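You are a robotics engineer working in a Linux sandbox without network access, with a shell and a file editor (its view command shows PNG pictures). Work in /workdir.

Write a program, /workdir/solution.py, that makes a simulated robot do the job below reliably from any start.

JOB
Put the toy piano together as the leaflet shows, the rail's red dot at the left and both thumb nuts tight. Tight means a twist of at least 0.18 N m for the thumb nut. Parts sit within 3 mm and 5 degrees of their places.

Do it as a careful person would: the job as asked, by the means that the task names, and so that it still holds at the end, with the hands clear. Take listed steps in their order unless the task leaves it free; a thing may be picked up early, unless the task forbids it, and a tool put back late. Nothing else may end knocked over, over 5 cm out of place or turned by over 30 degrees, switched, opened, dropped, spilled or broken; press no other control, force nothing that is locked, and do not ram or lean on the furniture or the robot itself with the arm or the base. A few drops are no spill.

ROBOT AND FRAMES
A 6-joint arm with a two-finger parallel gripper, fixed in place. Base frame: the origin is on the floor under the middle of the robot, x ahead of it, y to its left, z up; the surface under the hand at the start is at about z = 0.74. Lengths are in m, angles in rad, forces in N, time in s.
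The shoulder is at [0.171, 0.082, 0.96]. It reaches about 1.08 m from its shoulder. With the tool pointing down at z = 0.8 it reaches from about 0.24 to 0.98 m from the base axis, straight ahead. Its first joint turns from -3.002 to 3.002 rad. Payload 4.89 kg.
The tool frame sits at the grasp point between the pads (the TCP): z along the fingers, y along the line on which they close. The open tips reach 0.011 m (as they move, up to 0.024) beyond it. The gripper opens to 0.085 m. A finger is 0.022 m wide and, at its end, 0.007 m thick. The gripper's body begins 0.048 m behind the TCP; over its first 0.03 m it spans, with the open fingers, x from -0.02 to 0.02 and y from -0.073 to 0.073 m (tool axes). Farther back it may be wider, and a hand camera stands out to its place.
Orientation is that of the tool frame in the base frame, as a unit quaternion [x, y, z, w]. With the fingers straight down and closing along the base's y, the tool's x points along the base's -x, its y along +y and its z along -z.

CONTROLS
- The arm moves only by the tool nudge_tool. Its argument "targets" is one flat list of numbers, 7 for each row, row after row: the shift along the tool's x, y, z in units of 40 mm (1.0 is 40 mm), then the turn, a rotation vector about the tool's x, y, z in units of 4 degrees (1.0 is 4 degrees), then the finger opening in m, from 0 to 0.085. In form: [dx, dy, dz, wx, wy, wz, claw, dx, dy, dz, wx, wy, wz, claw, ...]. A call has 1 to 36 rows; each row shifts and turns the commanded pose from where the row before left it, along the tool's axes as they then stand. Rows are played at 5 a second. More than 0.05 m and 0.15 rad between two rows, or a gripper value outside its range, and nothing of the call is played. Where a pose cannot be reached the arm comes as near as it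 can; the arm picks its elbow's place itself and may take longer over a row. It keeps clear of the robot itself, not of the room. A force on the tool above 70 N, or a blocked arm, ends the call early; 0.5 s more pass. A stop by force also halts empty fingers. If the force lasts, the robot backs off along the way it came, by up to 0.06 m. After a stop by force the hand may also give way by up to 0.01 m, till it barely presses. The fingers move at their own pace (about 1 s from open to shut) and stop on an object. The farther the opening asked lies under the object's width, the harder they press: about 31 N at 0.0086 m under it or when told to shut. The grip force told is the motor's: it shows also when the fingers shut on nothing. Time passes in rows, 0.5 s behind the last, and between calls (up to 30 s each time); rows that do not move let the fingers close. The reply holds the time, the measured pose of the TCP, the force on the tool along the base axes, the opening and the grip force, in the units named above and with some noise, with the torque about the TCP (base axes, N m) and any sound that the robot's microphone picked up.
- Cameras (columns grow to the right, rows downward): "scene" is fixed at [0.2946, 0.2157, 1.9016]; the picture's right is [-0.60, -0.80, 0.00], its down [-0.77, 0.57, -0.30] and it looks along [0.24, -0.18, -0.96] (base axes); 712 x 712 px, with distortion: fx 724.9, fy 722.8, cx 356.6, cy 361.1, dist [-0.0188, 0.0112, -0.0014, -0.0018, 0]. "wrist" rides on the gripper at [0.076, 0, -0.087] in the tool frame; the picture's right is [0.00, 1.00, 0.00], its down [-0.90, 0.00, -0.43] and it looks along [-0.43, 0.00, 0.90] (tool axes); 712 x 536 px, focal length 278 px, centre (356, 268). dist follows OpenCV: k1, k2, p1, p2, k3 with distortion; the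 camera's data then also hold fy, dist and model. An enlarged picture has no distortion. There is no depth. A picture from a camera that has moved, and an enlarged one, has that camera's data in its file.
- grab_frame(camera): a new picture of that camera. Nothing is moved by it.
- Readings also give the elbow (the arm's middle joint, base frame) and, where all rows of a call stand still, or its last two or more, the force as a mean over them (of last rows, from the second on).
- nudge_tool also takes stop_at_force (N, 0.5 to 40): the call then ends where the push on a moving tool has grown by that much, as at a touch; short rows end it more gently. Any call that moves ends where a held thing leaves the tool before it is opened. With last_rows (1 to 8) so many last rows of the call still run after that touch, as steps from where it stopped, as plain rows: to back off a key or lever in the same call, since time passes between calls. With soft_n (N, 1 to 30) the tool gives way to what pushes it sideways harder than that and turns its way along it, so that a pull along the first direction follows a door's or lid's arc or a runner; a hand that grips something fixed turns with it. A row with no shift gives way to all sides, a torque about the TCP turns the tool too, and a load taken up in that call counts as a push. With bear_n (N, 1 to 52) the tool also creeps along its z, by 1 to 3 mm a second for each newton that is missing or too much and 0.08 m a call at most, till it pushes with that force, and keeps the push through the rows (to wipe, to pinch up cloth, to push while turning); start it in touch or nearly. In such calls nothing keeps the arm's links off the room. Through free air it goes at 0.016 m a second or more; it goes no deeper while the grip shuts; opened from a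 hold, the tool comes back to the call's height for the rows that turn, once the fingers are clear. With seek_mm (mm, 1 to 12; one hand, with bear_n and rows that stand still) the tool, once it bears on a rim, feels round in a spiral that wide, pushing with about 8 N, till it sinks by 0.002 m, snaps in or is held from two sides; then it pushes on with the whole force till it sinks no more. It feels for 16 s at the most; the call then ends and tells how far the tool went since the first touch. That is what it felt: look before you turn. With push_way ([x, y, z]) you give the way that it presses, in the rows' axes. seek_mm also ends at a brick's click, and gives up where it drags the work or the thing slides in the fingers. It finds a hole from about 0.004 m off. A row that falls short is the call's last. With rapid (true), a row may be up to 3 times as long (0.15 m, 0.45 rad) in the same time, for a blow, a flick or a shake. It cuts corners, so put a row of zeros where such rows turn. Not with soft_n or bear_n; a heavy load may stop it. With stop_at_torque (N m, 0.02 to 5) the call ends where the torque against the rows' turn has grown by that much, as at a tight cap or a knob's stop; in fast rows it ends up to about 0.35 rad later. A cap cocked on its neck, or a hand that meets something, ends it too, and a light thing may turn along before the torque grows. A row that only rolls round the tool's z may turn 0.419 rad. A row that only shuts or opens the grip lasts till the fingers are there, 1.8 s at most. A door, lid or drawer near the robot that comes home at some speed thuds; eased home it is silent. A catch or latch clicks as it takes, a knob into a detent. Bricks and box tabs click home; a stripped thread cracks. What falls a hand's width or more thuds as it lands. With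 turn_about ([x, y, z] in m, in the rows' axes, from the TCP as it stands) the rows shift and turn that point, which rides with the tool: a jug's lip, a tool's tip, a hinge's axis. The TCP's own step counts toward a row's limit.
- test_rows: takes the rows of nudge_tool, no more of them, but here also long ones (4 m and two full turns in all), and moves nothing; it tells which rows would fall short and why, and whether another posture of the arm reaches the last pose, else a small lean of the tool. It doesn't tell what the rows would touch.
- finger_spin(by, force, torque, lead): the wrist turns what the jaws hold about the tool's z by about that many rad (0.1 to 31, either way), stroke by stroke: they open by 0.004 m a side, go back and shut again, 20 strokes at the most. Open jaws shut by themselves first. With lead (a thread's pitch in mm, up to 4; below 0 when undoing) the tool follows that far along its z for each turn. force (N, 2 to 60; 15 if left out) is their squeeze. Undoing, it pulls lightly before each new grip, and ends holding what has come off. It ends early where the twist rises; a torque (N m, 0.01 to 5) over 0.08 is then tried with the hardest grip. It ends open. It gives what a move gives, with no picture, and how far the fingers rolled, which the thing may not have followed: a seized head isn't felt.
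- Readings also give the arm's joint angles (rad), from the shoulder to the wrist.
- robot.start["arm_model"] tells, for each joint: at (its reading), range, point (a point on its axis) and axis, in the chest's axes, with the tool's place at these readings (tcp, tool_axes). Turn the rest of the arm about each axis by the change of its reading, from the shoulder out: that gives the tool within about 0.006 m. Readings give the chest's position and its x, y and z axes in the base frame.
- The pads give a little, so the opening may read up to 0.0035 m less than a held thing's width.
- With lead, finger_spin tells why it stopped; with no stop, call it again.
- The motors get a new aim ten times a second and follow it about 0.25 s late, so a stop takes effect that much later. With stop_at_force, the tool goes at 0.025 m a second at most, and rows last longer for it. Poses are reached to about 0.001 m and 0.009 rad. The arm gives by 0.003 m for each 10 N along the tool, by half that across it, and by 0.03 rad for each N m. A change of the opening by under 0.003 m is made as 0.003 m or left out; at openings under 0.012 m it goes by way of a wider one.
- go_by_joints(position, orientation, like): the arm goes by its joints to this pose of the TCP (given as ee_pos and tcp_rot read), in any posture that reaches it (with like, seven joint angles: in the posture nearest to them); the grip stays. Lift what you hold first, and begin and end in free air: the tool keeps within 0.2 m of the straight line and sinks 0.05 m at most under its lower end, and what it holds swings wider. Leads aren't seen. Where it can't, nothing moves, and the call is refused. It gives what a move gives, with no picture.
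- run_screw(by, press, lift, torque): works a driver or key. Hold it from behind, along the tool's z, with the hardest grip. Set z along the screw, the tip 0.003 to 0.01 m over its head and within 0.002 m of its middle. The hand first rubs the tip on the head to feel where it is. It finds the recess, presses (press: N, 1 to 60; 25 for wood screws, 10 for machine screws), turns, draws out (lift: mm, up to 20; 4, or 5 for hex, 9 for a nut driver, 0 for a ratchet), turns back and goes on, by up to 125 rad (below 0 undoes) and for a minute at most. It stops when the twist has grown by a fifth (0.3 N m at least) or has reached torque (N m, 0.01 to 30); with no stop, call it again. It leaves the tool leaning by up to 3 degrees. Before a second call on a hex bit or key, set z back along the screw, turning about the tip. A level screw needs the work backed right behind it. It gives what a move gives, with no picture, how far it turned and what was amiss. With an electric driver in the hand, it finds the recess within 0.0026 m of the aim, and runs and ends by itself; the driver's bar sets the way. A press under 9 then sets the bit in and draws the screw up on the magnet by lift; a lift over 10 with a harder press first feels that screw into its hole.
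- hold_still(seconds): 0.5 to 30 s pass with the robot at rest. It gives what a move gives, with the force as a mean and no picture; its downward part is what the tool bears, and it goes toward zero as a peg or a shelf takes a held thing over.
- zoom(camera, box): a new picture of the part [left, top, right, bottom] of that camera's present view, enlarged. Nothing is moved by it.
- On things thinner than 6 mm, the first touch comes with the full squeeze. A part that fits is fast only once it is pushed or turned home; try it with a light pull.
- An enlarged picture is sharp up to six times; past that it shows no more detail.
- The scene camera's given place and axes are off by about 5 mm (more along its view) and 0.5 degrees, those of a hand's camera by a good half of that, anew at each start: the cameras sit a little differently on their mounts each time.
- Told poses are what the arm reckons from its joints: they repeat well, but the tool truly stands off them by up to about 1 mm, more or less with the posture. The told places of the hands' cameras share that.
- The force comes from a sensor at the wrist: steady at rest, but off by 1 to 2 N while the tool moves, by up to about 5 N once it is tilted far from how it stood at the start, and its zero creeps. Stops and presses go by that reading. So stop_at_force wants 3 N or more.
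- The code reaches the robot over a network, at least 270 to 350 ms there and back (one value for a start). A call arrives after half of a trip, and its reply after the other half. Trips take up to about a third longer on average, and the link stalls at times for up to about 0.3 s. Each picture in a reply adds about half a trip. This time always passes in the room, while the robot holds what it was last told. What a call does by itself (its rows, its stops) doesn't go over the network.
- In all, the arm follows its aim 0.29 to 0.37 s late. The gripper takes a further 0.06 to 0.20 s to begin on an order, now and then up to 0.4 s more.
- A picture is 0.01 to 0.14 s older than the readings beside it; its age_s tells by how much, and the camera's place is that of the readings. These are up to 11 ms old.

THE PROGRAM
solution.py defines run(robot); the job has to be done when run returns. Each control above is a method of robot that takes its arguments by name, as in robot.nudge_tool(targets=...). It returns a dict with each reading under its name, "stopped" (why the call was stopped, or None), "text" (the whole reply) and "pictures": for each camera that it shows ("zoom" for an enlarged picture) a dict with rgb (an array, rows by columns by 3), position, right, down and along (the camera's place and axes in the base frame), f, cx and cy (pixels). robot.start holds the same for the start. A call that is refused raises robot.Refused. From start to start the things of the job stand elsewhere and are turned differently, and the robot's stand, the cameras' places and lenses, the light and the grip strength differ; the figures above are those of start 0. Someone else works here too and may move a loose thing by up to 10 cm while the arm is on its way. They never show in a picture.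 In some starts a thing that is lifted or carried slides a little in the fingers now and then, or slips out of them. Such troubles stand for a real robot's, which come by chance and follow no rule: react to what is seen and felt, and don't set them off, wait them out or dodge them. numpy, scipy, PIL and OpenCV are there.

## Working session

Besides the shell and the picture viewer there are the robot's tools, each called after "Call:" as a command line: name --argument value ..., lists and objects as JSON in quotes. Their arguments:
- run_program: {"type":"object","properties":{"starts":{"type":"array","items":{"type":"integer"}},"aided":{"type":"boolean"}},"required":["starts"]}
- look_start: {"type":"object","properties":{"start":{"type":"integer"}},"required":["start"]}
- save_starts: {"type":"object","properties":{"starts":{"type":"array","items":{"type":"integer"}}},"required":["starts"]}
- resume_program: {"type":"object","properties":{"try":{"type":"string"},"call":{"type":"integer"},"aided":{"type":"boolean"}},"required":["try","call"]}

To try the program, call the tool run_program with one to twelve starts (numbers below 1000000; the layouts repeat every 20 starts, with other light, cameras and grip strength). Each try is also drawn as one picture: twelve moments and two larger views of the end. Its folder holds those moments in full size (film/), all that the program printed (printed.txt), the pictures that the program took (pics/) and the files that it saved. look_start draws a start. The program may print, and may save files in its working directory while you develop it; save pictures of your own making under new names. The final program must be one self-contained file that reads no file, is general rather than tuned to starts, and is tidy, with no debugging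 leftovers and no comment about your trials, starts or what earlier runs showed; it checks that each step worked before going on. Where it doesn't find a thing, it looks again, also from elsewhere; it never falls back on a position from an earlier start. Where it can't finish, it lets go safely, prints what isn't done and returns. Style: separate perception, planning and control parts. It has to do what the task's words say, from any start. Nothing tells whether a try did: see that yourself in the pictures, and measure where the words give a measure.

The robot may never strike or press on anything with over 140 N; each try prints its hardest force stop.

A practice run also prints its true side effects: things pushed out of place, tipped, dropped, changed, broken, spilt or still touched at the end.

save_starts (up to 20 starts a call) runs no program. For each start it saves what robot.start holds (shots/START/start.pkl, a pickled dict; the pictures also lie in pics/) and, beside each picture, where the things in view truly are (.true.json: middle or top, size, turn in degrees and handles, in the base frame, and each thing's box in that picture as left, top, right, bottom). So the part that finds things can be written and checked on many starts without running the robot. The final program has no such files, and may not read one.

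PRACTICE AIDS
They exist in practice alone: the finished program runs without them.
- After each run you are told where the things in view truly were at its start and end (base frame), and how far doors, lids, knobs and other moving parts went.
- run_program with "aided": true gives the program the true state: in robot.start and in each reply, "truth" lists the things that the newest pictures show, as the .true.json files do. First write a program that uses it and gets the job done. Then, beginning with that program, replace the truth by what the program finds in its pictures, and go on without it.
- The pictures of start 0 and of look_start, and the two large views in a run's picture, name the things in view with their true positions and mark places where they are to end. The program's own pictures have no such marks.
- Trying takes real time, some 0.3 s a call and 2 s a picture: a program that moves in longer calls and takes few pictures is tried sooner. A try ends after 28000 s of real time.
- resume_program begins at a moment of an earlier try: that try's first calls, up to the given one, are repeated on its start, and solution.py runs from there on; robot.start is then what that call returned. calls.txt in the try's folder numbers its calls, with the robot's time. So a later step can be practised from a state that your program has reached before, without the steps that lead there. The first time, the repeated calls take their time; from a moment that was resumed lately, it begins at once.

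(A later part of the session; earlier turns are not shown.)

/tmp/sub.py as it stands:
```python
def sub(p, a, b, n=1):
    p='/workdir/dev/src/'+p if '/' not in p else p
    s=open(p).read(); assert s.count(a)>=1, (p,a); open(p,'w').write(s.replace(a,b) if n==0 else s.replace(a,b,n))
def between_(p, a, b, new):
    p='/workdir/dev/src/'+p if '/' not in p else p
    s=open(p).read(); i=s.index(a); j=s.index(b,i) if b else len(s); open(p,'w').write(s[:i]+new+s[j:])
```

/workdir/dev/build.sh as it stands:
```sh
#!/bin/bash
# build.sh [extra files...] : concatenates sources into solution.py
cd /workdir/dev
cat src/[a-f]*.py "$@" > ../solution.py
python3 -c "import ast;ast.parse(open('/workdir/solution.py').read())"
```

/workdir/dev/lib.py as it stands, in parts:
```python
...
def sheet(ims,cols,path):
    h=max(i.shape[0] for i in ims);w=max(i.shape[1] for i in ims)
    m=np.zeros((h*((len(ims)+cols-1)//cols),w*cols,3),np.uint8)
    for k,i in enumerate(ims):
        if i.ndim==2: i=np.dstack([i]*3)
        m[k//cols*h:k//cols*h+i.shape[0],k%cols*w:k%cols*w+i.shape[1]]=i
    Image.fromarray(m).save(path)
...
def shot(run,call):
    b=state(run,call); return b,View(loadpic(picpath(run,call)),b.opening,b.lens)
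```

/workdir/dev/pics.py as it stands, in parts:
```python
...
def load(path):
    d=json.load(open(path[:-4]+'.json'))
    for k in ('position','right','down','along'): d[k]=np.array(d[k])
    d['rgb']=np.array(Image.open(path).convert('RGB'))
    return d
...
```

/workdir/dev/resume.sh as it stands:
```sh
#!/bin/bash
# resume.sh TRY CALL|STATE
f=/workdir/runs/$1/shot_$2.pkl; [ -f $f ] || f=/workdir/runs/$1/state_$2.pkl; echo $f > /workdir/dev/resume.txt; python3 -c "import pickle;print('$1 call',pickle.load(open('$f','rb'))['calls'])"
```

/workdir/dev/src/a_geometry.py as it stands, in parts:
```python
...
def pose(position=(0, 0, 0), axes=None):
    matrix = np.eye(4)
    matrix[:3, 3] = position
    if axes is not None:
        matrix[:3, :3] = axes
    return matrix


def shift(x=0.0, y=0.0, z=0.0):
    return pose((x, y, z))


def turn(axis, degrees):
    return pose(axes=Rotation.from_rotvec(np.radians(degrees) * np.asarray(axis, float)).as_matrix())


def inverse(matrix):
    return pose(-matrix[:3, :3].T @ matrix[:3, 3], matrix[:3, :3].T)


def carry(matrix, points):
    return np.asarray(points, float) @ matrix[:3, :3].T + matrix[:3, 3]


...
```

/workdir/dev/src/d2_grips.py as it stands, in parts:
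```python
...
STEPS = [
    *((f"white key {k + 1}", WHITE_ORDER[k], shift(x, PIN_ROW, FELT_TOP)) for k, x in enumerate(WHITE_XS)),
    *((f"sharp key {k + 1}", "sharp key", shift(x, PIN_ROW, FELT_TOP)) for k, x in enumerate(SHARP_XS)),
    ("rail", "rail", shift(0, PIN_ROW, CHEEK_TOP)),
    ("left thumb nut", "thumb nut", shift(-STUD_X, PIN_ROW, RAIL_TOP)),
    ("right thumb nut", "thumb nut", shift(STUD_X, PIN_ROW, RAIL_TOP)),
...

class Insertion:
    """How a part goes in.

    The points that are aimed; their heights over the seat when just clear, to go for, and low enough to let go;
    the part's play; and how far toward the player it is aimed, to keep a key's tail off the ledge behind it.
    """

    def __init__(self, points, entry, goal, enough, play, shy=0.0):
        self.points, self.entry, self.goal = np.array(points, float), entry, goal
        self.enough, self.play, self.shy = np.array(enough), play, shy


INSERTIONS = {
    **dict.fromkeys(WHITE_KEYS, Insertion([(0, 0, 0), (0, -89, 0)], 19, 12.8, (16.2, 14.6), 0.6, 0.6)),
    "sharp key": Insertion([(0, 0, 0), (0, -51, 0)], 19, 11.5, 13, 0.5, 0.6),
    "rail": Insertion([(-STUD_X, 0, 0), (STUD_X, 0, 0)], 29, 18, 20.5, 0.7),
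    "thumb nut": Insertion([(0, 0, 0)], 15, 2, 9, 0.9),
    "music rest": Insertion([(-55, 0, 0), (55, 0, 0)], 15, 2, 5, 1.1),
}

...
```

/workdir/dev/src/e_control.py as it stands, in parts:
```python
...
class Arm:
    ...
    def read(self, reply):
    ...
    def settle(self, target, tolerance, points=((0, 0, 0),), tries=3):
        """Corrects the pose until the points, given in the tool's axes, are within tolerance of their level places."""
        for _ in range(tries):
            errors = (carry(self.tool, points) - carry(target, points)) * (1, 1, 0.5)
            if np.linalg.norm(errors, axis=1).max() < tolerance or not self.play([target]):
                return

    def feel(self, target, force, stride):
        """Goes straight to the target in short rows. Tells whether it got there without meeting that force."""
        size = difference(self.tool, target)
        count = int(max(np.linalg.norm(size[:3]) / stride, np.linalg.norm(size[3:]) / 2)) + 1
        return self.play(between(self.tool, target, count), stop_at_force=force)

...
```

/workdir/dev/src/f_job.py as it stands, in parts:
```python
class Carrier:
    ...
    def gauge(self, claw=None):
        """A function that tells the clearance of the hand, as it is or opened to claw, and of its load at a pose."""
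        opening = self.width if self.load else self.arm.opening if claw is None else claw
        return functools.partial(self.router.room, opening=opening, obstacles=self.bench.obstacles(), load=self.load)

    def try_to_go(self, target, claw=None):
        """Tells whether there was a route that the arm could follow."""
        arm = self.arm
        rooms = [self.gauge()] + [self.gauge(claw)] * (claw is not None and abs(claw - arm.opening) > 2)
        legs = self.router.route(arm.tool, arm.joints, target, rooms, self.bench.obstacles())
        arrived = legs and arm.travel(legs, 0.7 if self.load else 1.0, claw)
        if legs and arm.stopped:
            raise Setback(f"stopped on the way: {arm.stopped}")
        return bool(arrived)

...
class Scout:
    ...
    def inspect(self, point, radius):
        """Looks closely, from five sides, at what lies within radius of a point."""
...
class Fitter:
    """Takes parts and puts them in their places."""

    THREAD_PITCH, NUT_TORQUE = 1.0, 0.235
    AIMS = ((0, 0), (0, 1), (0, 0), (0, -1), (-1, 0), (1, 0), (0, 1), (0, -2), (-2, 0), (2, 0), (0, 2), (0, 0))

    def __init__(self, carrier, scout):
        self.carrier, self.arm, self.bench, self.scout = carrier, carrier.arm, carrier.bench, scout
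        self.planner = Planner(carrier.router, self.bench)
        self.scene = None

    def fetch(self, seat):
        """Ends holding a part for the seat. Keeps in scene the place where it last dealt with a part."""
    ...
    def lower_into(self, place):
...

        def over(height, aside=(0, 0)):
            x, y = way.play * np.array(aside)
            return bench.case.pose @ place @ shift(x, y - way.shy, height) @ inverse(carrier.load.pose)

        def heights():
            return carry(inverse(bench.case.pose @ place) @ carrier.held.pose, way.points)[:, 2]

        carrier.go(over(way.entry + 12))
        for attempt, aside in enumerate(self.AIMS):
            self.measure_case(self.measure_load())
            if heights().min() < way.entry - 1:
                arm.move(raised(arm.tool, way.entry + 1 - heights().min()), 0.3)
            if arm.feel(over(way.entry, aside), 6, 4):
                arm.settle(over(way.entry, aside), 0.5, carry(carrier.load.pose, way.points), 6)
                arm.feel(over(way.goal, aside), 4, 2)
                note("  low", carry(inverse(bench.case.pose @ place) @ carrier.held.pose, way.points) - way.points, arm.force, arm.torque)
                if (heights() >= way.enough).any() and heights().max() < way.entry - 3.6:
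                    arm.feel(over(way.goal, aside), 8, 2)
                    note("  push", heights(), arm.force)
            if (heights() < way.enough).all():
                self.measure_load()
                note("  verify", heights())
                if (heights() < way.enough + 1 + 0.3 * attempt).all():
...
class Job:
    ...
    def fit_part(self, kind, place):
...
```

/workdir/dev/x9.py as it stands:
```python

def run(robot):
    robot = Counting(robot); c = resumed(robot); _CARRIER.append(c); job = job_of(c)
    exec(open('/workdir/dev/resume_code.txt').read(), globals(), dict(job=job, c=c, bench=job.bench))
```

```bash
cd /workdir/dev; python3 - <<'E'
exec(open('/tmp/sub.py').read())
sub('f_job.py','''        rooms = [self.gauge()] + [self.gauge(claw)] * (claw is not None and abs(claw - arm.opening) > 2)
''','''        rooms = [self.gauge()] if claw is None or abs(claw - arm.opening) < 2 else [self.gauge(), self.gauge(claw)]
''')
E
cd ..; sed -n '/== sharp key 5/,/== rail/p' runs/028_start402/notes.txt | sed 's/  */ /g' | cut -c1-130;  sed -n '/== sharp key 5/,/== rail/p' runs/028_start403/notes.txt | sed 's/  */ /g' | grep -v "case\|held" | cut -c1-130
```

```text
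280 == sharp key 5
282 seen sharp key 0.88 [-0.42 0.03 -0.02 -0.02 -0.04 -0.07] None 18.00
284 still 0.83 [0.17 -0.10 -0.19 -0.24 -0.03 -0.00]
286 take False [-0.10 -0.00 0.28 0.00 -0.05 0.00] 0.10 [-0.3 0.8 0.2]
289 held 0.77 [-0.0 -0.0 0.4 0.2 -0.9 0.4] [-0.5 0.9 -0.2]
289 case 0.65 0.22 [0.11 0.06 0.01 0.00 0.00 -0.02]
292 STOP stopped in row 4: the force on the tool changed by as much as was asked; the commanded pose now lies on the row's line, a
292 low [0.2 -0.2 17.0 0.3 -0.2 17.3] [-0.7 1.5 0.0] [-0.20 -0.09 0.00]
294 held 0.73 [-0.06 0.00 -0.04 -0.02 -0.12 -0.01] [-0.1 1.5 -0.5]
294 case 0.63 0.20 [-0.06 -0.32 0.01 0.00 0.00 0.02]
296 STOP stopped in row 4: the force on the tool changed by as much as was asked; the commanded pose now lies on the row's line, a
296 low [-0.2 -0.2 17.1 -0.2 -0.2 16.8] [-0.8 0.8 0.5] [-0.10 -0.09 0.01]
298 held 0.75 [-0.03 0.00 -0.04 -0.02 -0.11 -0.02] [-0.2 1.3 -0.3]
298 case 0.63 0.19 [-0.16 0.14 0.03 0.00 0.00 -0.02]
300 STOP stopped in row 4: the force on the tool changed by as much as was asked; the commanded pose now lies on the row's line, a
300 low [0.4 -0.3 16.8 0.3 -0.3 16.7] [-0.30 0.50 0.00] [-0.09 -0.02 0.02]
302 held 0.73 [-0.04 -0.00 -0.05 -0.02 -0.15 -0.01] [-0.3 1.1 -0.3]
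302 case 0.64 0.19 [0.05 -0.16 0.01 0.00 0.00 0.01]
306 STOP stopped in row 4: the force on the tool changed by as much as was asked; the commanded pose now lies on the row's line, a
306 low [-0.1 -1.5 17.0 -0.2 -1.5 16.9] [-0.5 1.3 -0.1] [-0.18 -0.06 0.00]
308 held 0.72 [0.02 -0.00 -0.03 -0.01 -0.15 -0.02] [-0.3 0.9 -0.3]
308 case 0.65 0.20 [0.08 0.19 0.01 0.00 0.00 -0.03]
316 STOP stopped in row 3: the force on the tool changed by as much as was asked; the commanded pose now lies on the row's line, a
316 low [-0.3 0.7 16.9 0.0 0.7 16.7] [-0.7 1.3 0.1] [-0.19 -0.08 0.01]
318 held 0.74 [0.03 0.00 -0.02 -0.01 -0.11 -0.01] [-0.5 1.1 -0.6]
318 case 0.62 0.19 [-0.17 0.05 0.03 0.00 0.00 -0.00]
320 STOP stopped in row 4: the force on the tool changed by as much as was asked; the commanded pose now lies on the row's line, a
320 low [0.5 -0.8 16.6 0.4 -0.8 16.5] [-0.2 1.2 0.0] [-0.17 -0.02 0.01]
322 held 0.75 [0.03 -0.00 0.00 -0.01 0.01 -0.01] [-0.3 0.8 -0.4]
322 case 0.62 0.19 [0.07 -0.08 0.02 0.00 0.00 0.01]
327 STOP stopped in row 3: the force on the tool changed by as much as was asked; the commanded pose now lies on the row's line, a
327 low [0.0 0.1 17.2 -0.1 0.1 17.1] [-0.8 0.8 0.6] [-0.10 -0.09 0.00]
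329 held 0.72 [-0.02 -0.00 -0.03 -0.01 -0.12 -0.01] [-0.4 1.2 -0.3]
329 case 0.62 0.19 [0.02 -0.08 0.01 0.00 0.00 0.00]
332 STOP stopped in row 4: the force on the tool changed by as much as was asked; the commanded pose now lies on the row's line, a
332 low [-0.2 -2.0 16.9 0.1 -2.0 17.1] [-0.3 1.0 0.1] [-0.13 -0.01 0.02]
334 held 0.72 [-0.12 0.00 -0.06 -0.01 -0.11 -0.01] [-0.4 0.8 -0.5]
334 case 0.64 0.20 [-0.07 -0.20 -0.00 0.00 0.00 0.00]
338 STOP stopped in row 4: the force on the tool changed by as much as was asked; the commanded pose now lies on the row's line, a
338 low [-0.3 -1.1 16.5 -0.5 -1.1 16.7] [-0.5 1.1 0.7] [-0.15 -0.04 0.00]
340 held 0.71 [-0.04 -0.00 -0.04 -0.01 -0.06 -0.01] [-0.2 1.1 0.0]
340 case 0.62 0.19 [-0.12 -0.02 0.01 0.00 0.00 -0.00]
342 STOP stopped in row 4: the force on the tool changed by as much as was asked; the commanded pose now lies on the row's line, a
342 low [1.0 -0.8 16.8 0.9 -0.8 16.8] [-0.5 1.1 0.8] [-0.15 -0.05 0.01]
344 held 0.75 [0.2 0.0 -0.1 0.0 -0.7 0.0] [-0.3 0.8 -0.2]
344 case 0.59 0.19 [0.08 0.15 0.00 0.00 0.00 -0.02]
347 STOP stopped in row 3: the force on the tool changed by as much as was asked; the commanded pose now lies on the row's line, a
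347 low [0.1 0.8 17.1 -0.0 0.8 16.9] [-0.6 1.0 0.8] [-0.16 -0.08 0.02]
349 held 0.71 [0.01 -0.00 -0.02 -0.01 -0.04 -0.01] [-0.6 0.9 -0.1]
349 case 0.62 0.20 [0.11 0.20 0.02 0.00 0.00 -0.01]
351 low [-0.1 0.0 11.6 0.3 0.0 11.8] [0.9 -0.9 0.0] [-0.26 -0.02 -0.01]
352 held 0.75 [0.12 0.04 -0.21 -0.17 0.28 0.19] [0.9 -0.9 0.0]
352 verify [11.3 11.6]
355 check 0.61 [-0.1 -0.0 0.2 1.0 -0.4 -0.1]
355 == rail
287 == sharp key 5
289 seen sharp key 0.64 [-0.0 -0.5 0.8 0.4 0.0 -0.0] [0.0 -0.0 1.0] 9.70
292 still 0.76 [-0.33 0.18 0.12 -0.20 0.07 -0.04]
294 take False [0.37 -0.00 0.20 0.00 0.20 -0.00] 0.40 [-0.5 -1.3 5.2]
299 STOP stopped in row 8: the force on the tool changed by as much as was asked; the commanded pose now lies on the row's line, a
299 down True [0.3 -0.1 0.8 0.1 -0.3 0.0] [-0.6 -3.3 1.4]
302 lies sharp key 0.93 [-0.30 0.03 0.14 0.01 0.15 -0.10]
305 seen sharp key 0.79 [0.09 0.27 0.01 -0.01 -0.06 -0.22] None 18.00
307 still 0.77 [-0.12 -0.04 0.04 0.02 -0.03 0.03]
309 take False [-0.33 0.00 0.35 0.00 -0.32 -0.00] 0.00 [-0.20 -0.50 0.50]
315 STOP stopped in row 4: the force on the tool changed by as much as was asked; the commanded pose now lies on the row's line, a
315 low [-0.3 -0.5 16.7 -0.3 -0.5 16.8] [-0.3 -0.4 1.2] [0.04 0.00 0.01]
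325 STOP stopped in row 4: the force on the tool changed by as much as was asked; the commanded pose now lies on the row's line, a
325 low [-0.3 0.2 17.1 -0.2 0.2 17.0] [-0.1 0.2 0.9] [-0.05 -0.02 0.01]
329 STOP stopped in row 4: the force on the tool changed by as much as was asked; the commanded pose now lies on the row's line, a
329 low [-0.3 -0.6 17.0 -0.2 -0.6 17.1] [-0.5 -0.1 1.4] [-0.03 -0.05 0.00]
335 STOP stopped in row 4: the force on the tool changed by as much as was asked; the commanded pose now lies on the row's line, a
335 low [-0.5 -0.7 17.2 -0.4 -0.7 17.0] [0.1 0.2 0.8] [-0.03 0.00 -0.01]
340 STOP stopped in row 4: the force on the tool changed by as much as was asked; the commanded pose now lies on the row's line, a
340 low [-0.2 -0.7 16.8 -0.1 -0.7 16.8] [-0.2 -0.4 1.1] [0.03 -0.06 -0.01]
349 STOP stopped in row 4: the force on the tool changed by as much as was asked; the commanded pose now lies on the row's line, a
349 low [0.5 -0.5 16.8 0.6 -0.5 16.6] [0.00 -0.20 0.00] [0.02 0.02 -0.01]
354 STOP stopped in row 4: the force on the tool changed by as much as was asked; the commanded pose now lies on the row's line, a
354 low [-0.3 -0.2 17.1 -0.3 -0.2 17.2] [-0.5 0.0 1.3] [-0.02 -0.05 0.00]
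364 STOP stopped in row 3: the force on the tool changed by as much as was asked; the commanded pose now lies on the row's line, a
364 low [0.3 -1.2 17.0 0.3 -1.2 17.3] [0.00 -0.10 0.10] [-0.01 -0.01 0.01]
374 STOP stopped in row 4: the force on the tool changed by as much as was asked; the commanded pose now lies on the row's line, a
374 low [-1.1 -1.0 16.8 -1.1 -1.0 16.5] [-0.5 -0.1 0.8] [-0.01 -0.04 -0.01]
384 STOP stopped in row 4: the force on the tool changed by as much as was asked; the commanded pose now lies on the row's line, a
384 low [0.6 -0.3 13.7 0.5 -0.3 13.7] [0.1 -0.1 0.6] [0.05 -0.04 -0.01]
385 push [12.7 12.5] [2.4 1.6 1.8]
386 verify [13.0 12.6]
389 check 0.62 [0.02 -0.00 0.21 -0.01 -0.25 -0.00]
389 == rail
```

```bash
cd /workdir; cat > /tmp/t35.py <<'E'
exec(open('/workdir/dev/lib.py').read())
ims=[]
for run,calls in (('028_start402',(294,352,355)),('028_start403',(317,386,389))):
    have=sorted(int(os.path.basename(f)[5:-4]) for f in glob.glob(f'/workdir/runs/{run}/shot_*.pkl'))
    for c in calls:
        c=min(have,key=lambda h:abs(h-c)); b,v=shot(run,c); ims.append(v.rgb)
sheet(ims,3,'/tmp/a.png')
E
python3 /tmp/t35.py
```

```text
(no output)
```

View /tmp/a.png

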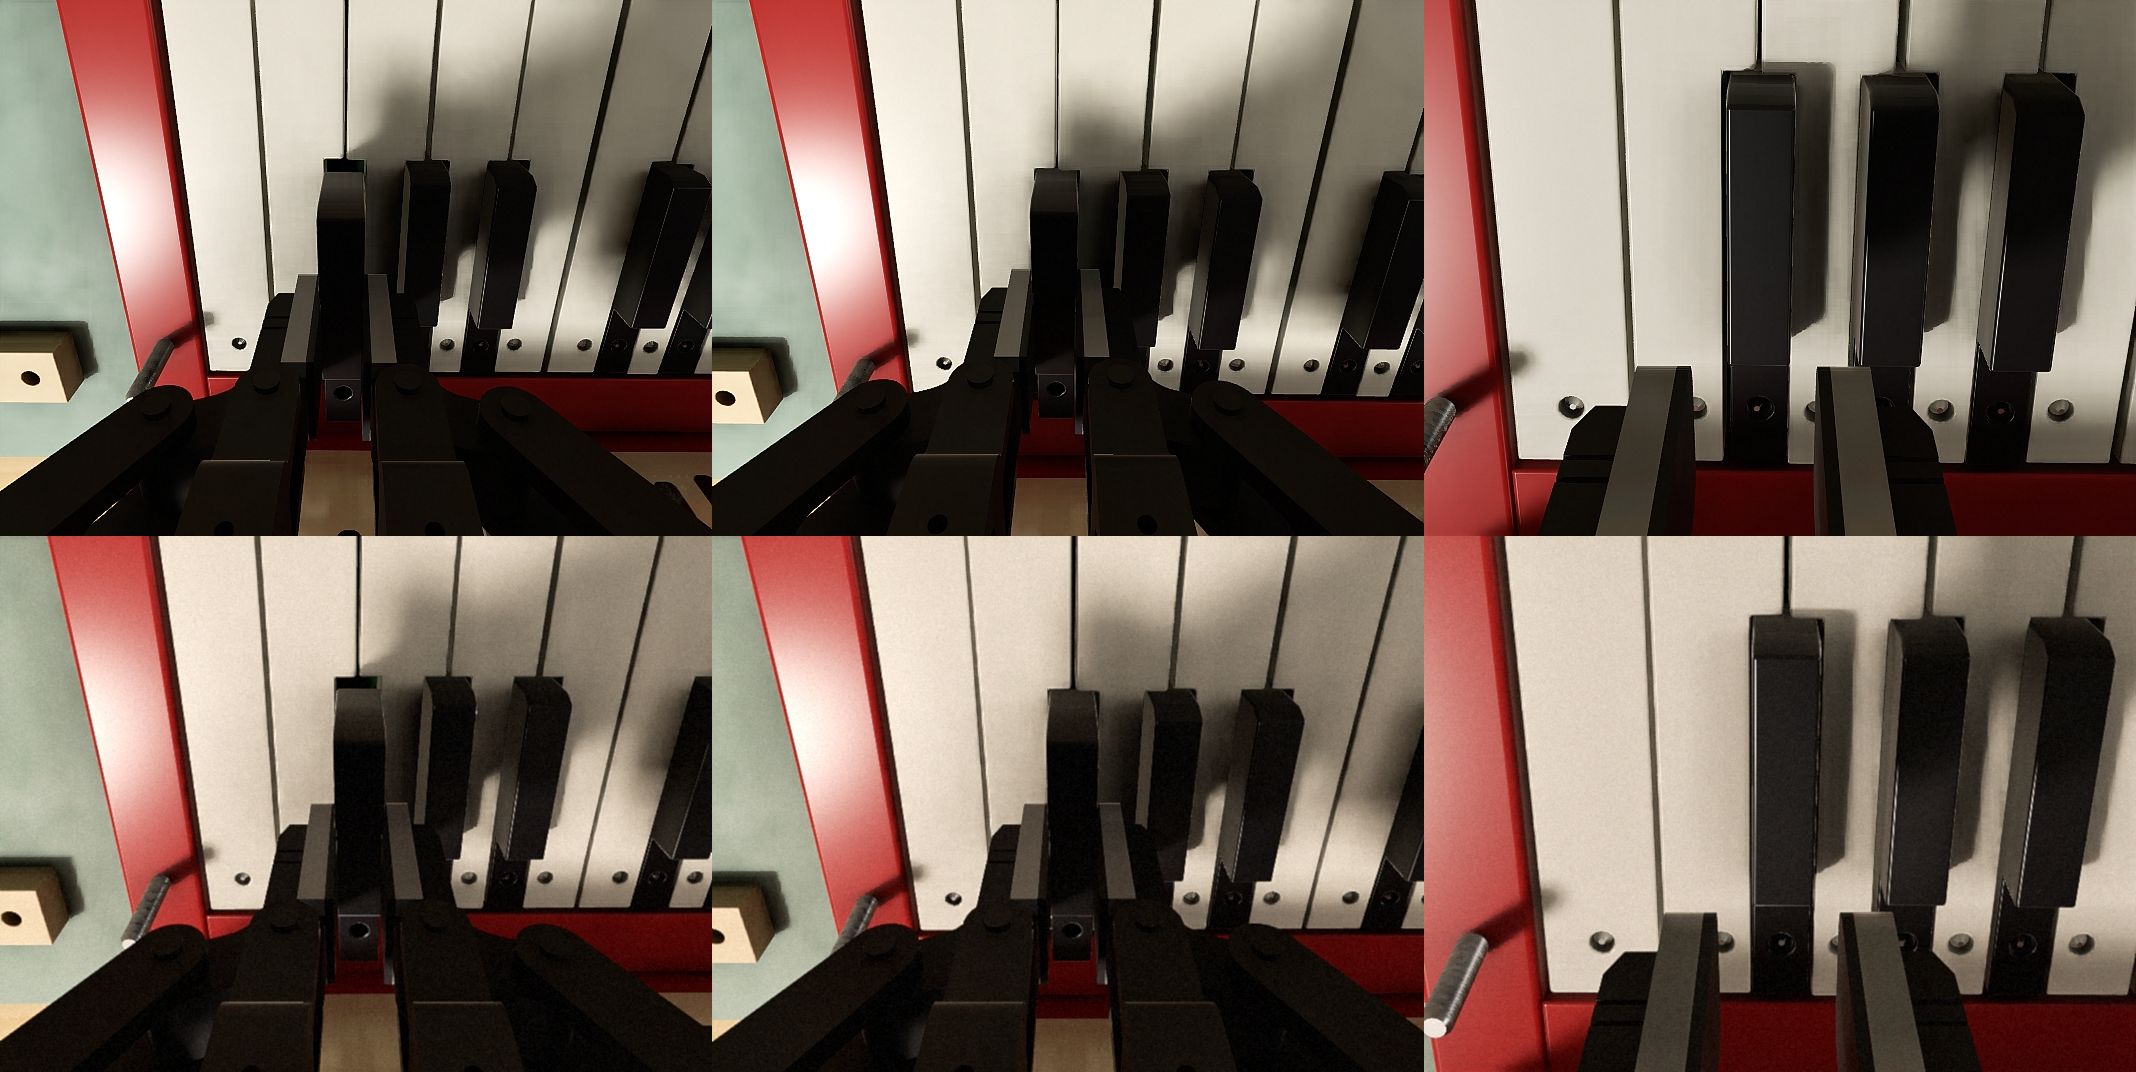

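```bash
cd /workdir/dev; python3 - <<'E'
exec(open('/tmp/sub.py').read())
between_('f_job.py','    AIMS = (','\n    def __init__(self, carrier, scout)','''    AIMS = [carry(turn(Z, 137.5 * k), Y * np.sqrt(k) / 2) for k in range(16)]
''')
sub('f_job.py','''        def over(height, aside=(0, 0)):
            x, y = way.play * np.array(aside)
            return bench.case.pose @ place @ shift(x, y - way.shy, height) @ inverse(carrier.load.pose)
''','''        def over(height, aside=np.zeros(3), dip=0):
            return bench.case.pose @ place @ way.poised(height, aside, dip) @ inverse(carrier.load.pose)
''')
sub('f_job.py','''            if arm.feel(over(way.entry, aside), 6, 4):
                arm.settle(over(way.entry, aside), 0.5, carry(carrier.load.pose, way.points), 6)
''','''            start = over(way.entry, aside, (-1) ** attempt)
            if arm.feel(start, 6, 4):
                arm.settle(start, 0.5, carry(carrier.load.pose, way.points), 6)
''')
between_('d2_grips.py','class Insertion:','INSERTIONS = {','''class Insertion:
    """How a part goes in.

    The points that are aimed; their heights over the seat when just clear, to go for, and low enough to let go;
    the part's play; how far toward the player it is aimed, to keep a key's tail off the ledge behind it;
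    and the tilt with which one end goes first, to part the neighbours.
    """

    def __init__(self, points, entry, goal, enough, play, shy=0.0, tilt=0.0):
        self.points, self.entry, self.goal = np.array(points, float), entry, goal
        self.enough, self.play, self.shy, self.tilt = np.array(enough), play, shy, tilt

    def poised(self, height, aside, dip):
        """The part's pose in its seat's axes: aside in units of the play, its front (dip 1) or tail (-1) the lowest."""
        tilted = turn(X, dip * self.tilt)
        return pose(self.play * aside - self.shy * Y + (height - carry(tilted, self.points)[:, 2].min()) * Z) @ tilted


''')
sub('d2_grips.py','19, 11.5, 13, 0.5, 0.6),','19, 11.5, 13, 0.5, 0.4, 4.0),')
E
cat > resume_code.txt <<'E'
_, kind, place = STEPS[len(bench.seated)]
job.fit_part(kind, place)
E
ls ../runs/028_start402/state_*; ./resume.sh 028_start402 12; ./build.sh devtools.py x9.py; sed -n '/def lower_into/,/def screw_down/p' src/f_job.py
```

```text
../runs/028_start402/state_1.pkl
../runs/028_start402/state_10.pkl
../runs/028_start402/state_11.pkl
../runs/028_start402/state_12.pkl
../runs/028_start402/state_13.pkl
../runs/028_start402/state_2.pkl
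../runs/028_start402/state_3.pkl
../runs/028_start402/state_4.pkl
../runs/028_start402/state_5.pkl
../runs/028_start402/state_6.pkl
../runs/028_start402/state_7.pkl
../runs/028_start402/state_8.pkl
../runs/028_start402/state_9.pkl
../runs/028_start402/state_survey.pkl
028_start402 call 12
    def lower_into(self, place):
        """Lowers the load onto its pins or into its slot, trying anew whenever it lands on an edge."""
        arm, carrier, bench = self.arm, self.carrier, self.bench
        way = INSERTIONS[carrier.load.kind]

        def over(height, aside=np.zeros(3), dip=0):
            return bench.case.pose @ place @ way.poised(height, aside, dip) @ inverse(carrier.load.pose)

        def heights():
            return carry(inverse(bench.case.pose @ place) @ carrier.held.pose, way.points)[:, 2]

        carrier.go(over(way.entry + 12))
        for attempt, aside in enumerate(self.AIMS):
            self.measure_case(self.measure_load())
            if heights().min() < way.entry - 1:
                arm.move(raised(arm.tool, way.entry + 1 - heights().min()), 0.3)
            start = over(way.entry, aside, (-1) ** attempt)
            if arm.feel(start, 6, 4):
                arm.settle(start, 0.5, carry(carrier.load.pose, way.points), 6)
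                arm.feel(over(way.goal, aside), 4, 2)
                note("  low", carry(inverse(bench.case.pose @ place) @ carrier.held.pose, way.points) - way.points, arm.force, arm.torque)
                if (heights() >= way.enough).any() and heights().max() < way.entry - 3.6:
                    arm.feel(over(way.goal, aside), 8, 2)
                    note("  push", heights(), arm.force)
            if (heights() < way.enough).all():
                self.measure_load()
                note("  verify", heights())
                if (heights() < way.enough + 1 + 0.3 * attempt).all():
                    return
            arm.move(raised(arm.tool, max(3, way.entry + 3 - heights().min())), 0.3)
        raise Setback(f"the {carrier.load.kind} doesn't go in")

    def screw_down(self, nut, place):
```

```bash
cd /workdir/dev; python3 - <<'E'
exec(open('/tmp/sub.py').read())
sub('f_job.py','heights().max() < way.entry - 3.6','heights().mean() < way.entry - 3.6')
sub('f_job.py','way.enough + 1 + 0.3 * attempt','way.enough + 1 + 0.2 * attempt')
E
cat > resume.sh <<'E'
#!/bin/bash
# resume.sh TRY shot_CALL|state_N
f=/workdir/runs/$1/$2.pkl; echo $f > /workdir/dev/resume.txt; python3 -c "import pickle;print('$1 call',pickle.load(open('$f','rb'))['calls'])"
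E
./resume.sh 028_start402 state_12; ./build.sh devtools.py x9.py
```

```text
028_start402 call 280
```

Call:
resume_program --try "028_start402" --call 280

```text
start 402: the program ran to its end; ended at 550 s after 16 calls; force stops 0; side effects: none; picture: runs/029_start402/film.png
truly, at the start (base frame, m): toy piano case middle [0.463, -0.491, 0.819], turned -135.0 degrees; right-notched piano key middle [0.262, -0.599, 0.757], turned -133.0 degrees; twin-notched piano key middle [0.534, -0.328, 0.757], turned -137.0 degrees; left-notched piano key middle [0.645, -0.216, 0.757], turned -133.0 degrees; right-notched piano key middle [0.571, -0.29, 0.757], turned -137.0 degrees; twin-notched piano key middle [0.174, -0.713, 0.757], turned -60.0 degrees; twin-notched piano key middle [0.609, -0.253, 0.757], turned -137.0 degrees; left-notched piano key middle [0.3, -0.562, 0.757], turned -133.0 degrees; plain piano key middle [0.226, -0.636, 0.757], turned -137.0 degrees; sharp piano key middle [0.651, -0.148, 0.763], turned 41.0 degrees; sharp piano key middle [0.75, -0.191, 0.763], turned -61.0 degrees; sharp piano key middle [0.548, -0.112, 0.754], turned 175.0 degrees; sharp piano key middle [0.099, -0.571, 0.754], turned 157.0 degrees; sharp piano key middle [0.102, -0.683, 0.763], turned 177.0 degrees; key rail middle [0.297, -0.721, 0.756], turned -135.0 degrees; music rest middle [0.668, -0.356, 0.787], turned -135.0 degrees
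truly, at the end (base frame, m): toy piano case middle [0.463, -0.491, 0.819], turned -135.0 degrees; right-notched piano key middle [0.446, -0.457, 0.773], turned -135.0 degrees; twin-notched piano key middle [0.48, -0.424, 0.773], turned -135.0 degrees; left-notched piano key middle [0.396, -0.507, 0.773], turned -135.0 degrees; right-notched piano key middle [0.496, -0.407, 0.773], turned -135.0 degrees; twin-notched piano key middle [0.413, -0.491, 0.773], turned -135.0 degrees; twin-notched piano key middle [0.43, -0.474, 0.773], turned -135.0 degrees; left-notched piano key middle [0.463, -0.44, 0.773], turned -135.0 degrees; plain piano key middle [0.38, -0.524, 0.773], turned -135.0 degrees; sharp piano key middle [0.503, -0.431, 0.779], turned -135.0 degrees; sharp piano key middle [0.42, -0.514, 0.779], turned -135.0 degrees; sharp piano key middle [0.487, -0.448, 0.779], turned -135.0 degrees; sharp piano key middle [0.454, -0.482, 0.779], turned -135.0 degrees; sharp piano key middle [0.437, -0.498, 0.779], turned -135.0 degrees; key rail middle [0.297, -0.721, 0.756], turned -135.0 degrees; music rest middle [0.668, -0.356, 0.787], turned -135.0 degrees
```

```bash
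cd /workdir; sed 's/  */ /g' runs/029_start402/notes.txt | cut -c1-130; cd dev; ./resume.sh 028_start403 shot_302
```

```text
282 seen sharp key 0.85 [-0.37 -0.16 -0.04 -0.00 -0.05 -0.10] None 18.00
285 still 0.84 [-0.07 -0.03 -0.26 -0.22 -0.04 0.02]
287 take False [-0.35 -0.00 0.11 -0.00 0.08 -0.00] 0.40 [0.0 1.6 0.7]
290 held 0.73 [0.08 0.01 0.03 0.00 -0.01 0.05] [-0.5 1.0 0.3]
290 case 0.66 0.22 [0.04 -0.27 0.00 0.00 0.00 -0.01]
292 low [-0.4 -0.5 11.3 -0.3 -0.5 11.3] [-0.8 0.6 0.4] [-0.13 -0.07 -0.01]
293 held 0.73 [0.27 0.08 -0.14 -0.12 0.09 0.43] [-0.8 0.6 0.4]
293 verify [11.4 11.4]
296 check 0.59 [0.4 0.5 3.2 1.4 -2.9 0.4]
028_start403 call 302
```

Call:
resume_program --try "028_start403" --call 302

```text
start 403: the program crashed; ended at 560 s after 0 calls; force stops 0; side effects: none; picture: runs/030_start403/film.png
truly, at the start (base frame, m): toy piano case middle [0.624, 0.08, 0.819], turned -90.0 degrees; right-notched piano key middle [0.559, -0.138, 0.757], turned -88.0 degrees; twin-notched piano key middle [0.496, 0.238, 0.758], turned -85.0 degrees; left-notched piano key middle [0.559, 0.404, 0.757], turned -88.0 degrees; right-notched piano key middle [0.559, 0.299, 0.757], turned -92.0 degrees; twin-notched piano key middle [0.559, -0.244, 0.757], turned -88.0 degrees; twin-notched piano key middle [0.559, 0.352, 0.757], turned -92.0 degrees; left-notched piano key middle [0.559, -0.085, 0.757], turned -88.0 degrees; plain piano key middle [0.487, -0.342, 0.757], turned -97.0 degrees; sharp piano key middle [0.415, 0.507, 0.754], turned -161.0 degrees; sharp piano key middle [0.642, 0.539, 0.763], turned 44.0 degrees; sharp piano key middle [0.597, 0.469, 0.763], turned 117.0 degrees; sharp piano key middle [0.376, -0.197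, 0.754], turned -175.0 degrees; sharp piano key middle [0.582, -0.362, 0.763], turned 164.0 degrees; key rail middle [0.67, -0.2, 0.756], turned -90.0 degrees; music rest middle [0.674, 0.32, 0.787], turned -90.0 degrees
truly, at the end (base frame, m): toy piano case middle [0.624, 0.08, 0.819], turned -90.0 degrees; right-notched piano key middle [0.589, 0.092, 0.773], turned -90.0 degrees; twin-notched piano key middle [0.589, 0.139, 0.773], turned -90.0 degrees; left-notched piano key middle [0.589, 0.022, 0.773], turned -90.0 degrees; right-notched piano key middle [0.588, 0.162, 0.773], turned -90.0 degrees; twin-notched piano key middle [0.589, 0.045, 0.773], turned -90.0 degrees; twin-notched piano key middle [0.589, 0.068, 0.773], turned -90.0 degrees; left-notched piano key middle [0.588, 0.115, 0.773], turned -90.0 degrees; plain piano key middle [0.589, -0.002, 0.773], turned -90.0 degrees; sharp piano key middle [0.611, 0.057, 0.779], turned -90.0 degrees; sharp piano key middle [0.423, 0.245, 0.754], turned 175.0 degrees; sharp piano key middle [0.611, 0.08, 0.779], turned -90.0 degrees; key rail middle [0.67, -0.2, 0.756], turned -90.0 degrees; music rest middle [0.674, 0.32, 0.787], turned -90.0 degrees; thumb nut middle [0.717, 0.35, 0.756], turned 22.0 degrees; thumb nut middle [0.708, 0.475, 0.756], turned 172.0 degrees
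Traceback (most recent call last):
  File "solution.py", line 2427, in run
    exec(open('/workdir/dev/resume_code.txt').read(), globals(), dict(job=job, c=c, bench=job.bench))
    ~~~~^^^^^^^^^^^^^^^^^^^^^^^^^^^^^^^^^^^^^^^^^^^^^^^^^^^^^^^^^^^^^^^^^^^^^^^^^^^^^^^^^^^^^^^^^^^^^
  File "<string>", line 2, in <module>
  File "solution.py", line 2298, in fit_part
    fitter.fetch(bench.seat(kind, raised(place, 12 * (kind == "thumb nut"))))
    ~~~~~~~~~~~~^^^^^^^^^^^^^^^^^^^^^^^^^^^^^^^^^^^^^^^^^^^^^^^^^^^^^^^^^^^^^
  File "solution.py", line 2075, in fetch
    raise Setback(f"there is no {seat.kind} that can be taken")
<run_path>.Setback: there is no sharp key that can be taken
```

```bash
cd /workdir; sed 's/  */ /g' runs/030_start403/notes.txt | cut -c1-130; grep -h "SETBACK the part slipped" -B6 runs/028_start400/notes.txt runs/028_start401/notes.txt runs/028_start403/notes.txt | grep -v "seen\|still" | sed 's/  */ /g' | cut -c1-140
```

```text
334 check 0.71 [0.6 0.0 0.5 0.2 -2.1 0.1]
334 == rail
340 take False [-0.5 -0.0 0.8 0.0 0.1 -0.0] 0.20 [2.0 1.5 -1.0]
341 STOP stopped in row 4: the held thing left the tool; the commanded pose is now the measured one
341 SETBACK the part slipped out of the fingers
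--
268 check 0.89 [0.1 -0.4 1.2 -0.3 1.4 -0.0]
268 == white key 5
274 take False [-0.09 -0.00 -0.23 0.00 0.03 0.00] 0.20 [-0.1 0.8 -0.2]
276 STOP stopped in row 10: the held thing left the tool; the commanded pose is now the measured one
276 SETBACK the part slipped out of the fingers
--
335 check 0.85 [0.5 -0.3 0.4 0.2 0.7 -0.2]
335 == white key 7
341 take False [-0.04 0.00 0.43 -0.00 0.12 -0.00] 0.20 [-0.3 1.0 -0.1]
343 STOP stopped in row 1: the held thing left the tool; the commanded pose is now the measured one
343 SETBACK the part slipped out of the fingers
--
516 check 0.66 [-0.5 0.7 2.9 2.6 -1.6 0.2]
516 == sharp key 3
523 take False [-0.08 0.00 0.21 -0.00 -0.24 -0.00] 0.20 [-0.6 1.7 0.1]
525 STOP stopped in row 14: the held thing left the tool; the commanded pose is now the measured one
525 SETBACK the part slipped out of the fingers
532 piano 0.67 [-0.21 0.17 -0.06 -0.00 0.00 0.20]
542 found 1 of 1 sharp 0.67 [232.0 -30.0 14.0] [0.0 -0.0 1.0]
548 take False [0.4 0.0 0.6 0.0 -0.1 0.0] -0.20 [0.1 2.2 0.5]
550 STOP stopped in row 12: the held thing left the tool; the commanded pose is now the measured one
550 SETBACK the part slipped out of the fingers
--
245 check 0.67 [0.3 0.2 -0.3 -0.1 -2.2 0.1]
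245 == sharp key 4
251 take False [-0.8 -0.0 -0.1 0.0 0.0 0.0] 0.00 [0.20 -0.20 0.10]
253 STOP stopped in row 6: the held thing left the tool; the commanded pose is now the measured one
253 SETBACK the part slipped out of the fingers
--
410 check 0.90 [0.04 0.08 0.22 -0.08 -0.16 0.01]
410 == left thumb nut
417 take False [0.04 0.00 0.29 -0.00 0.02 0.00] 0.30 [-0.4 -0.2 0.7]
419 STOP stopped in row 4: the held thing left the tool; the commanded pose is now the measured one
419 SETBACK the part slipped out of the fingers
sed: can't read runs/030_start403/notes.txt: No such file or directory
```

```bash
cd /workdir/dev; cat > resume_code.txt <<'E'
job.scout.inspect(np.array([423., 245, 754]), 45)
_, kind, place = STEPS[len(bench.seated)]
job.fit_part(kind, place)
E
```

```text
(no output)
```

Call:
resume_program --try "028_start403" --call 302

```text
start 403: the program ran to its end; ended at 625 s after 34 calls; force stops 0; side effects: none; picture: runs/031_start403/film.png
truly, at the start (base frame, m): toy piano case middle [0.624, 0.08, 0.819], turned -90.0 degrees; right-notched piano key middle [0.559, -0.138, 0.757], turned -88.0 degrees; twin-notched piano key middle [0.496, 0.238, 0.758], turned -85.0 degrees; left-notched piano key middle [0.559, 0.404, 0.757], turned -88.0 degrees; right-notched piano key middle [0.559, 0.299, 0.757], turned -92.0 degrees; twin-notched piano key middle [0.559, -0.244, 0.757], turned -88.0 degrees; twin-notched piano key middle [0.559, 0.352, 0.757], turned -92.0 degrees; left-notched piano key middle [0.559, -0.085, 0.757], turned -88.0 degrees; plain piano key middle [0.487, -0.342, 0.757], turned -97.0 degrees; sharp piano key middle [0.415, 0.507, 0.754], turned -161.0 degrees; sharp piano key middle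 [0.642, 0.539, 0.763], turned 44.0 degrees; sharp piano key middle [0.597, 0.469, 0.763], turned 117.0 degrees; sharp piano key middle [0.376, -0.197, 0.754], turned -175.0 degrees; sharp piano key middle [0.582, -0.362, 0.763], turned 164.0 degrees; key rail middle [0.67, -0.2, 0.756], turned -90.0 degrees; music rest middle [0.674, 0.32, 0.787], turned -90.0 degrees
truly, at the end (base frame, m): toy piano case middle [0.624, 0.08, 0.819], turned -90.0 degrees; right-notched piano key middle [0.589, 0.092, 0.773], turned -90.0 degrees; twin-notched piano key middle [0.589, 0.139, 0.773], turned -90.0 degrees; left-notched piano key middle [0.589, 0.022, 0.773], turned -90.0 degrees; right-notched piano key middle [0.588, 0.162, 0.773], turned -90.0 degrees; twin-notched piano key middle [0.589, 0.045, 0.773], turned -90.0 degrees; twin-notched piano key middle [0.589, 0.068, 0.773], turned -90.0 degrees; left-notched piano key middle [0.588, 0.115, 0.773], turned -90.0 degrees; plain piano key middle [0.589, -0.002, 0.773], turned -90.0 degrees; sharp piano key middle [0.611, 0.057, 0.779], turned -90.0 degrees; sharp piano key middle [0.611, 0.15, 0.779], turned -90.0 degrees; sharp piano key middle [0.611, 0.033, 0.779], turned -90.0 degrees; sharp piano key middle [0.611, 0.127, 0.779], turned -90.0 degrees; sharp piano key middle [0.611, 0.08, 0.779], turned -90.0 degrees; key rail middle [0.67, -0.2, 0.756], turned -90.0 degrees; music rest middle [0.674, 0.32, 0.787], turned -90.0 degrees
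```

```bash
cd /workdir; sed 's/  */ /g' runs/031_start403/notes.txt | cut -c1-130; cd dev; ./build.sh devtools.py; cp src/* ../backup/src_08/
```

```text
313 found 1 of 1 sharp 0.84 [-166.0 -200.0 4.0] [0.0 -0.0 1.0]
315 seen sharp key 0.70 [0.04 0.31 -0.00 -0.00 -0.04 -0.13] None 18.00
319 still 0.79 [-0.11 -0.18 0.27 0.27 0.01 -0.02]
322 take False [0.16 0.00 -0.27 0.00 -0.05 -0.00] 0.00 [0.2 -0.2 0.7]
325 held 0.76 [0.9 -0.2 -0.4 -0.1 -0.9 0.2] [0.10 0.20 0.20]
325 case 0.73 0.18 [0.07 0.12 0.02 0.00 0.00 -0.02]
332 low [-0.2 -0.3 11.8 -0.0 -0.3 11.9] [1.1 0.4 -0.1] [0.00 -0.04 0.03]
333 held 0.66 [0.01 0.00 0.01 0.00 0.03 0.02] [1.1 0.4 -0.1]
333 verify [11.7 11.6]
336 check 0.59 [-0.0 0.3 2.8 1.5 -1.3 0.0]
```

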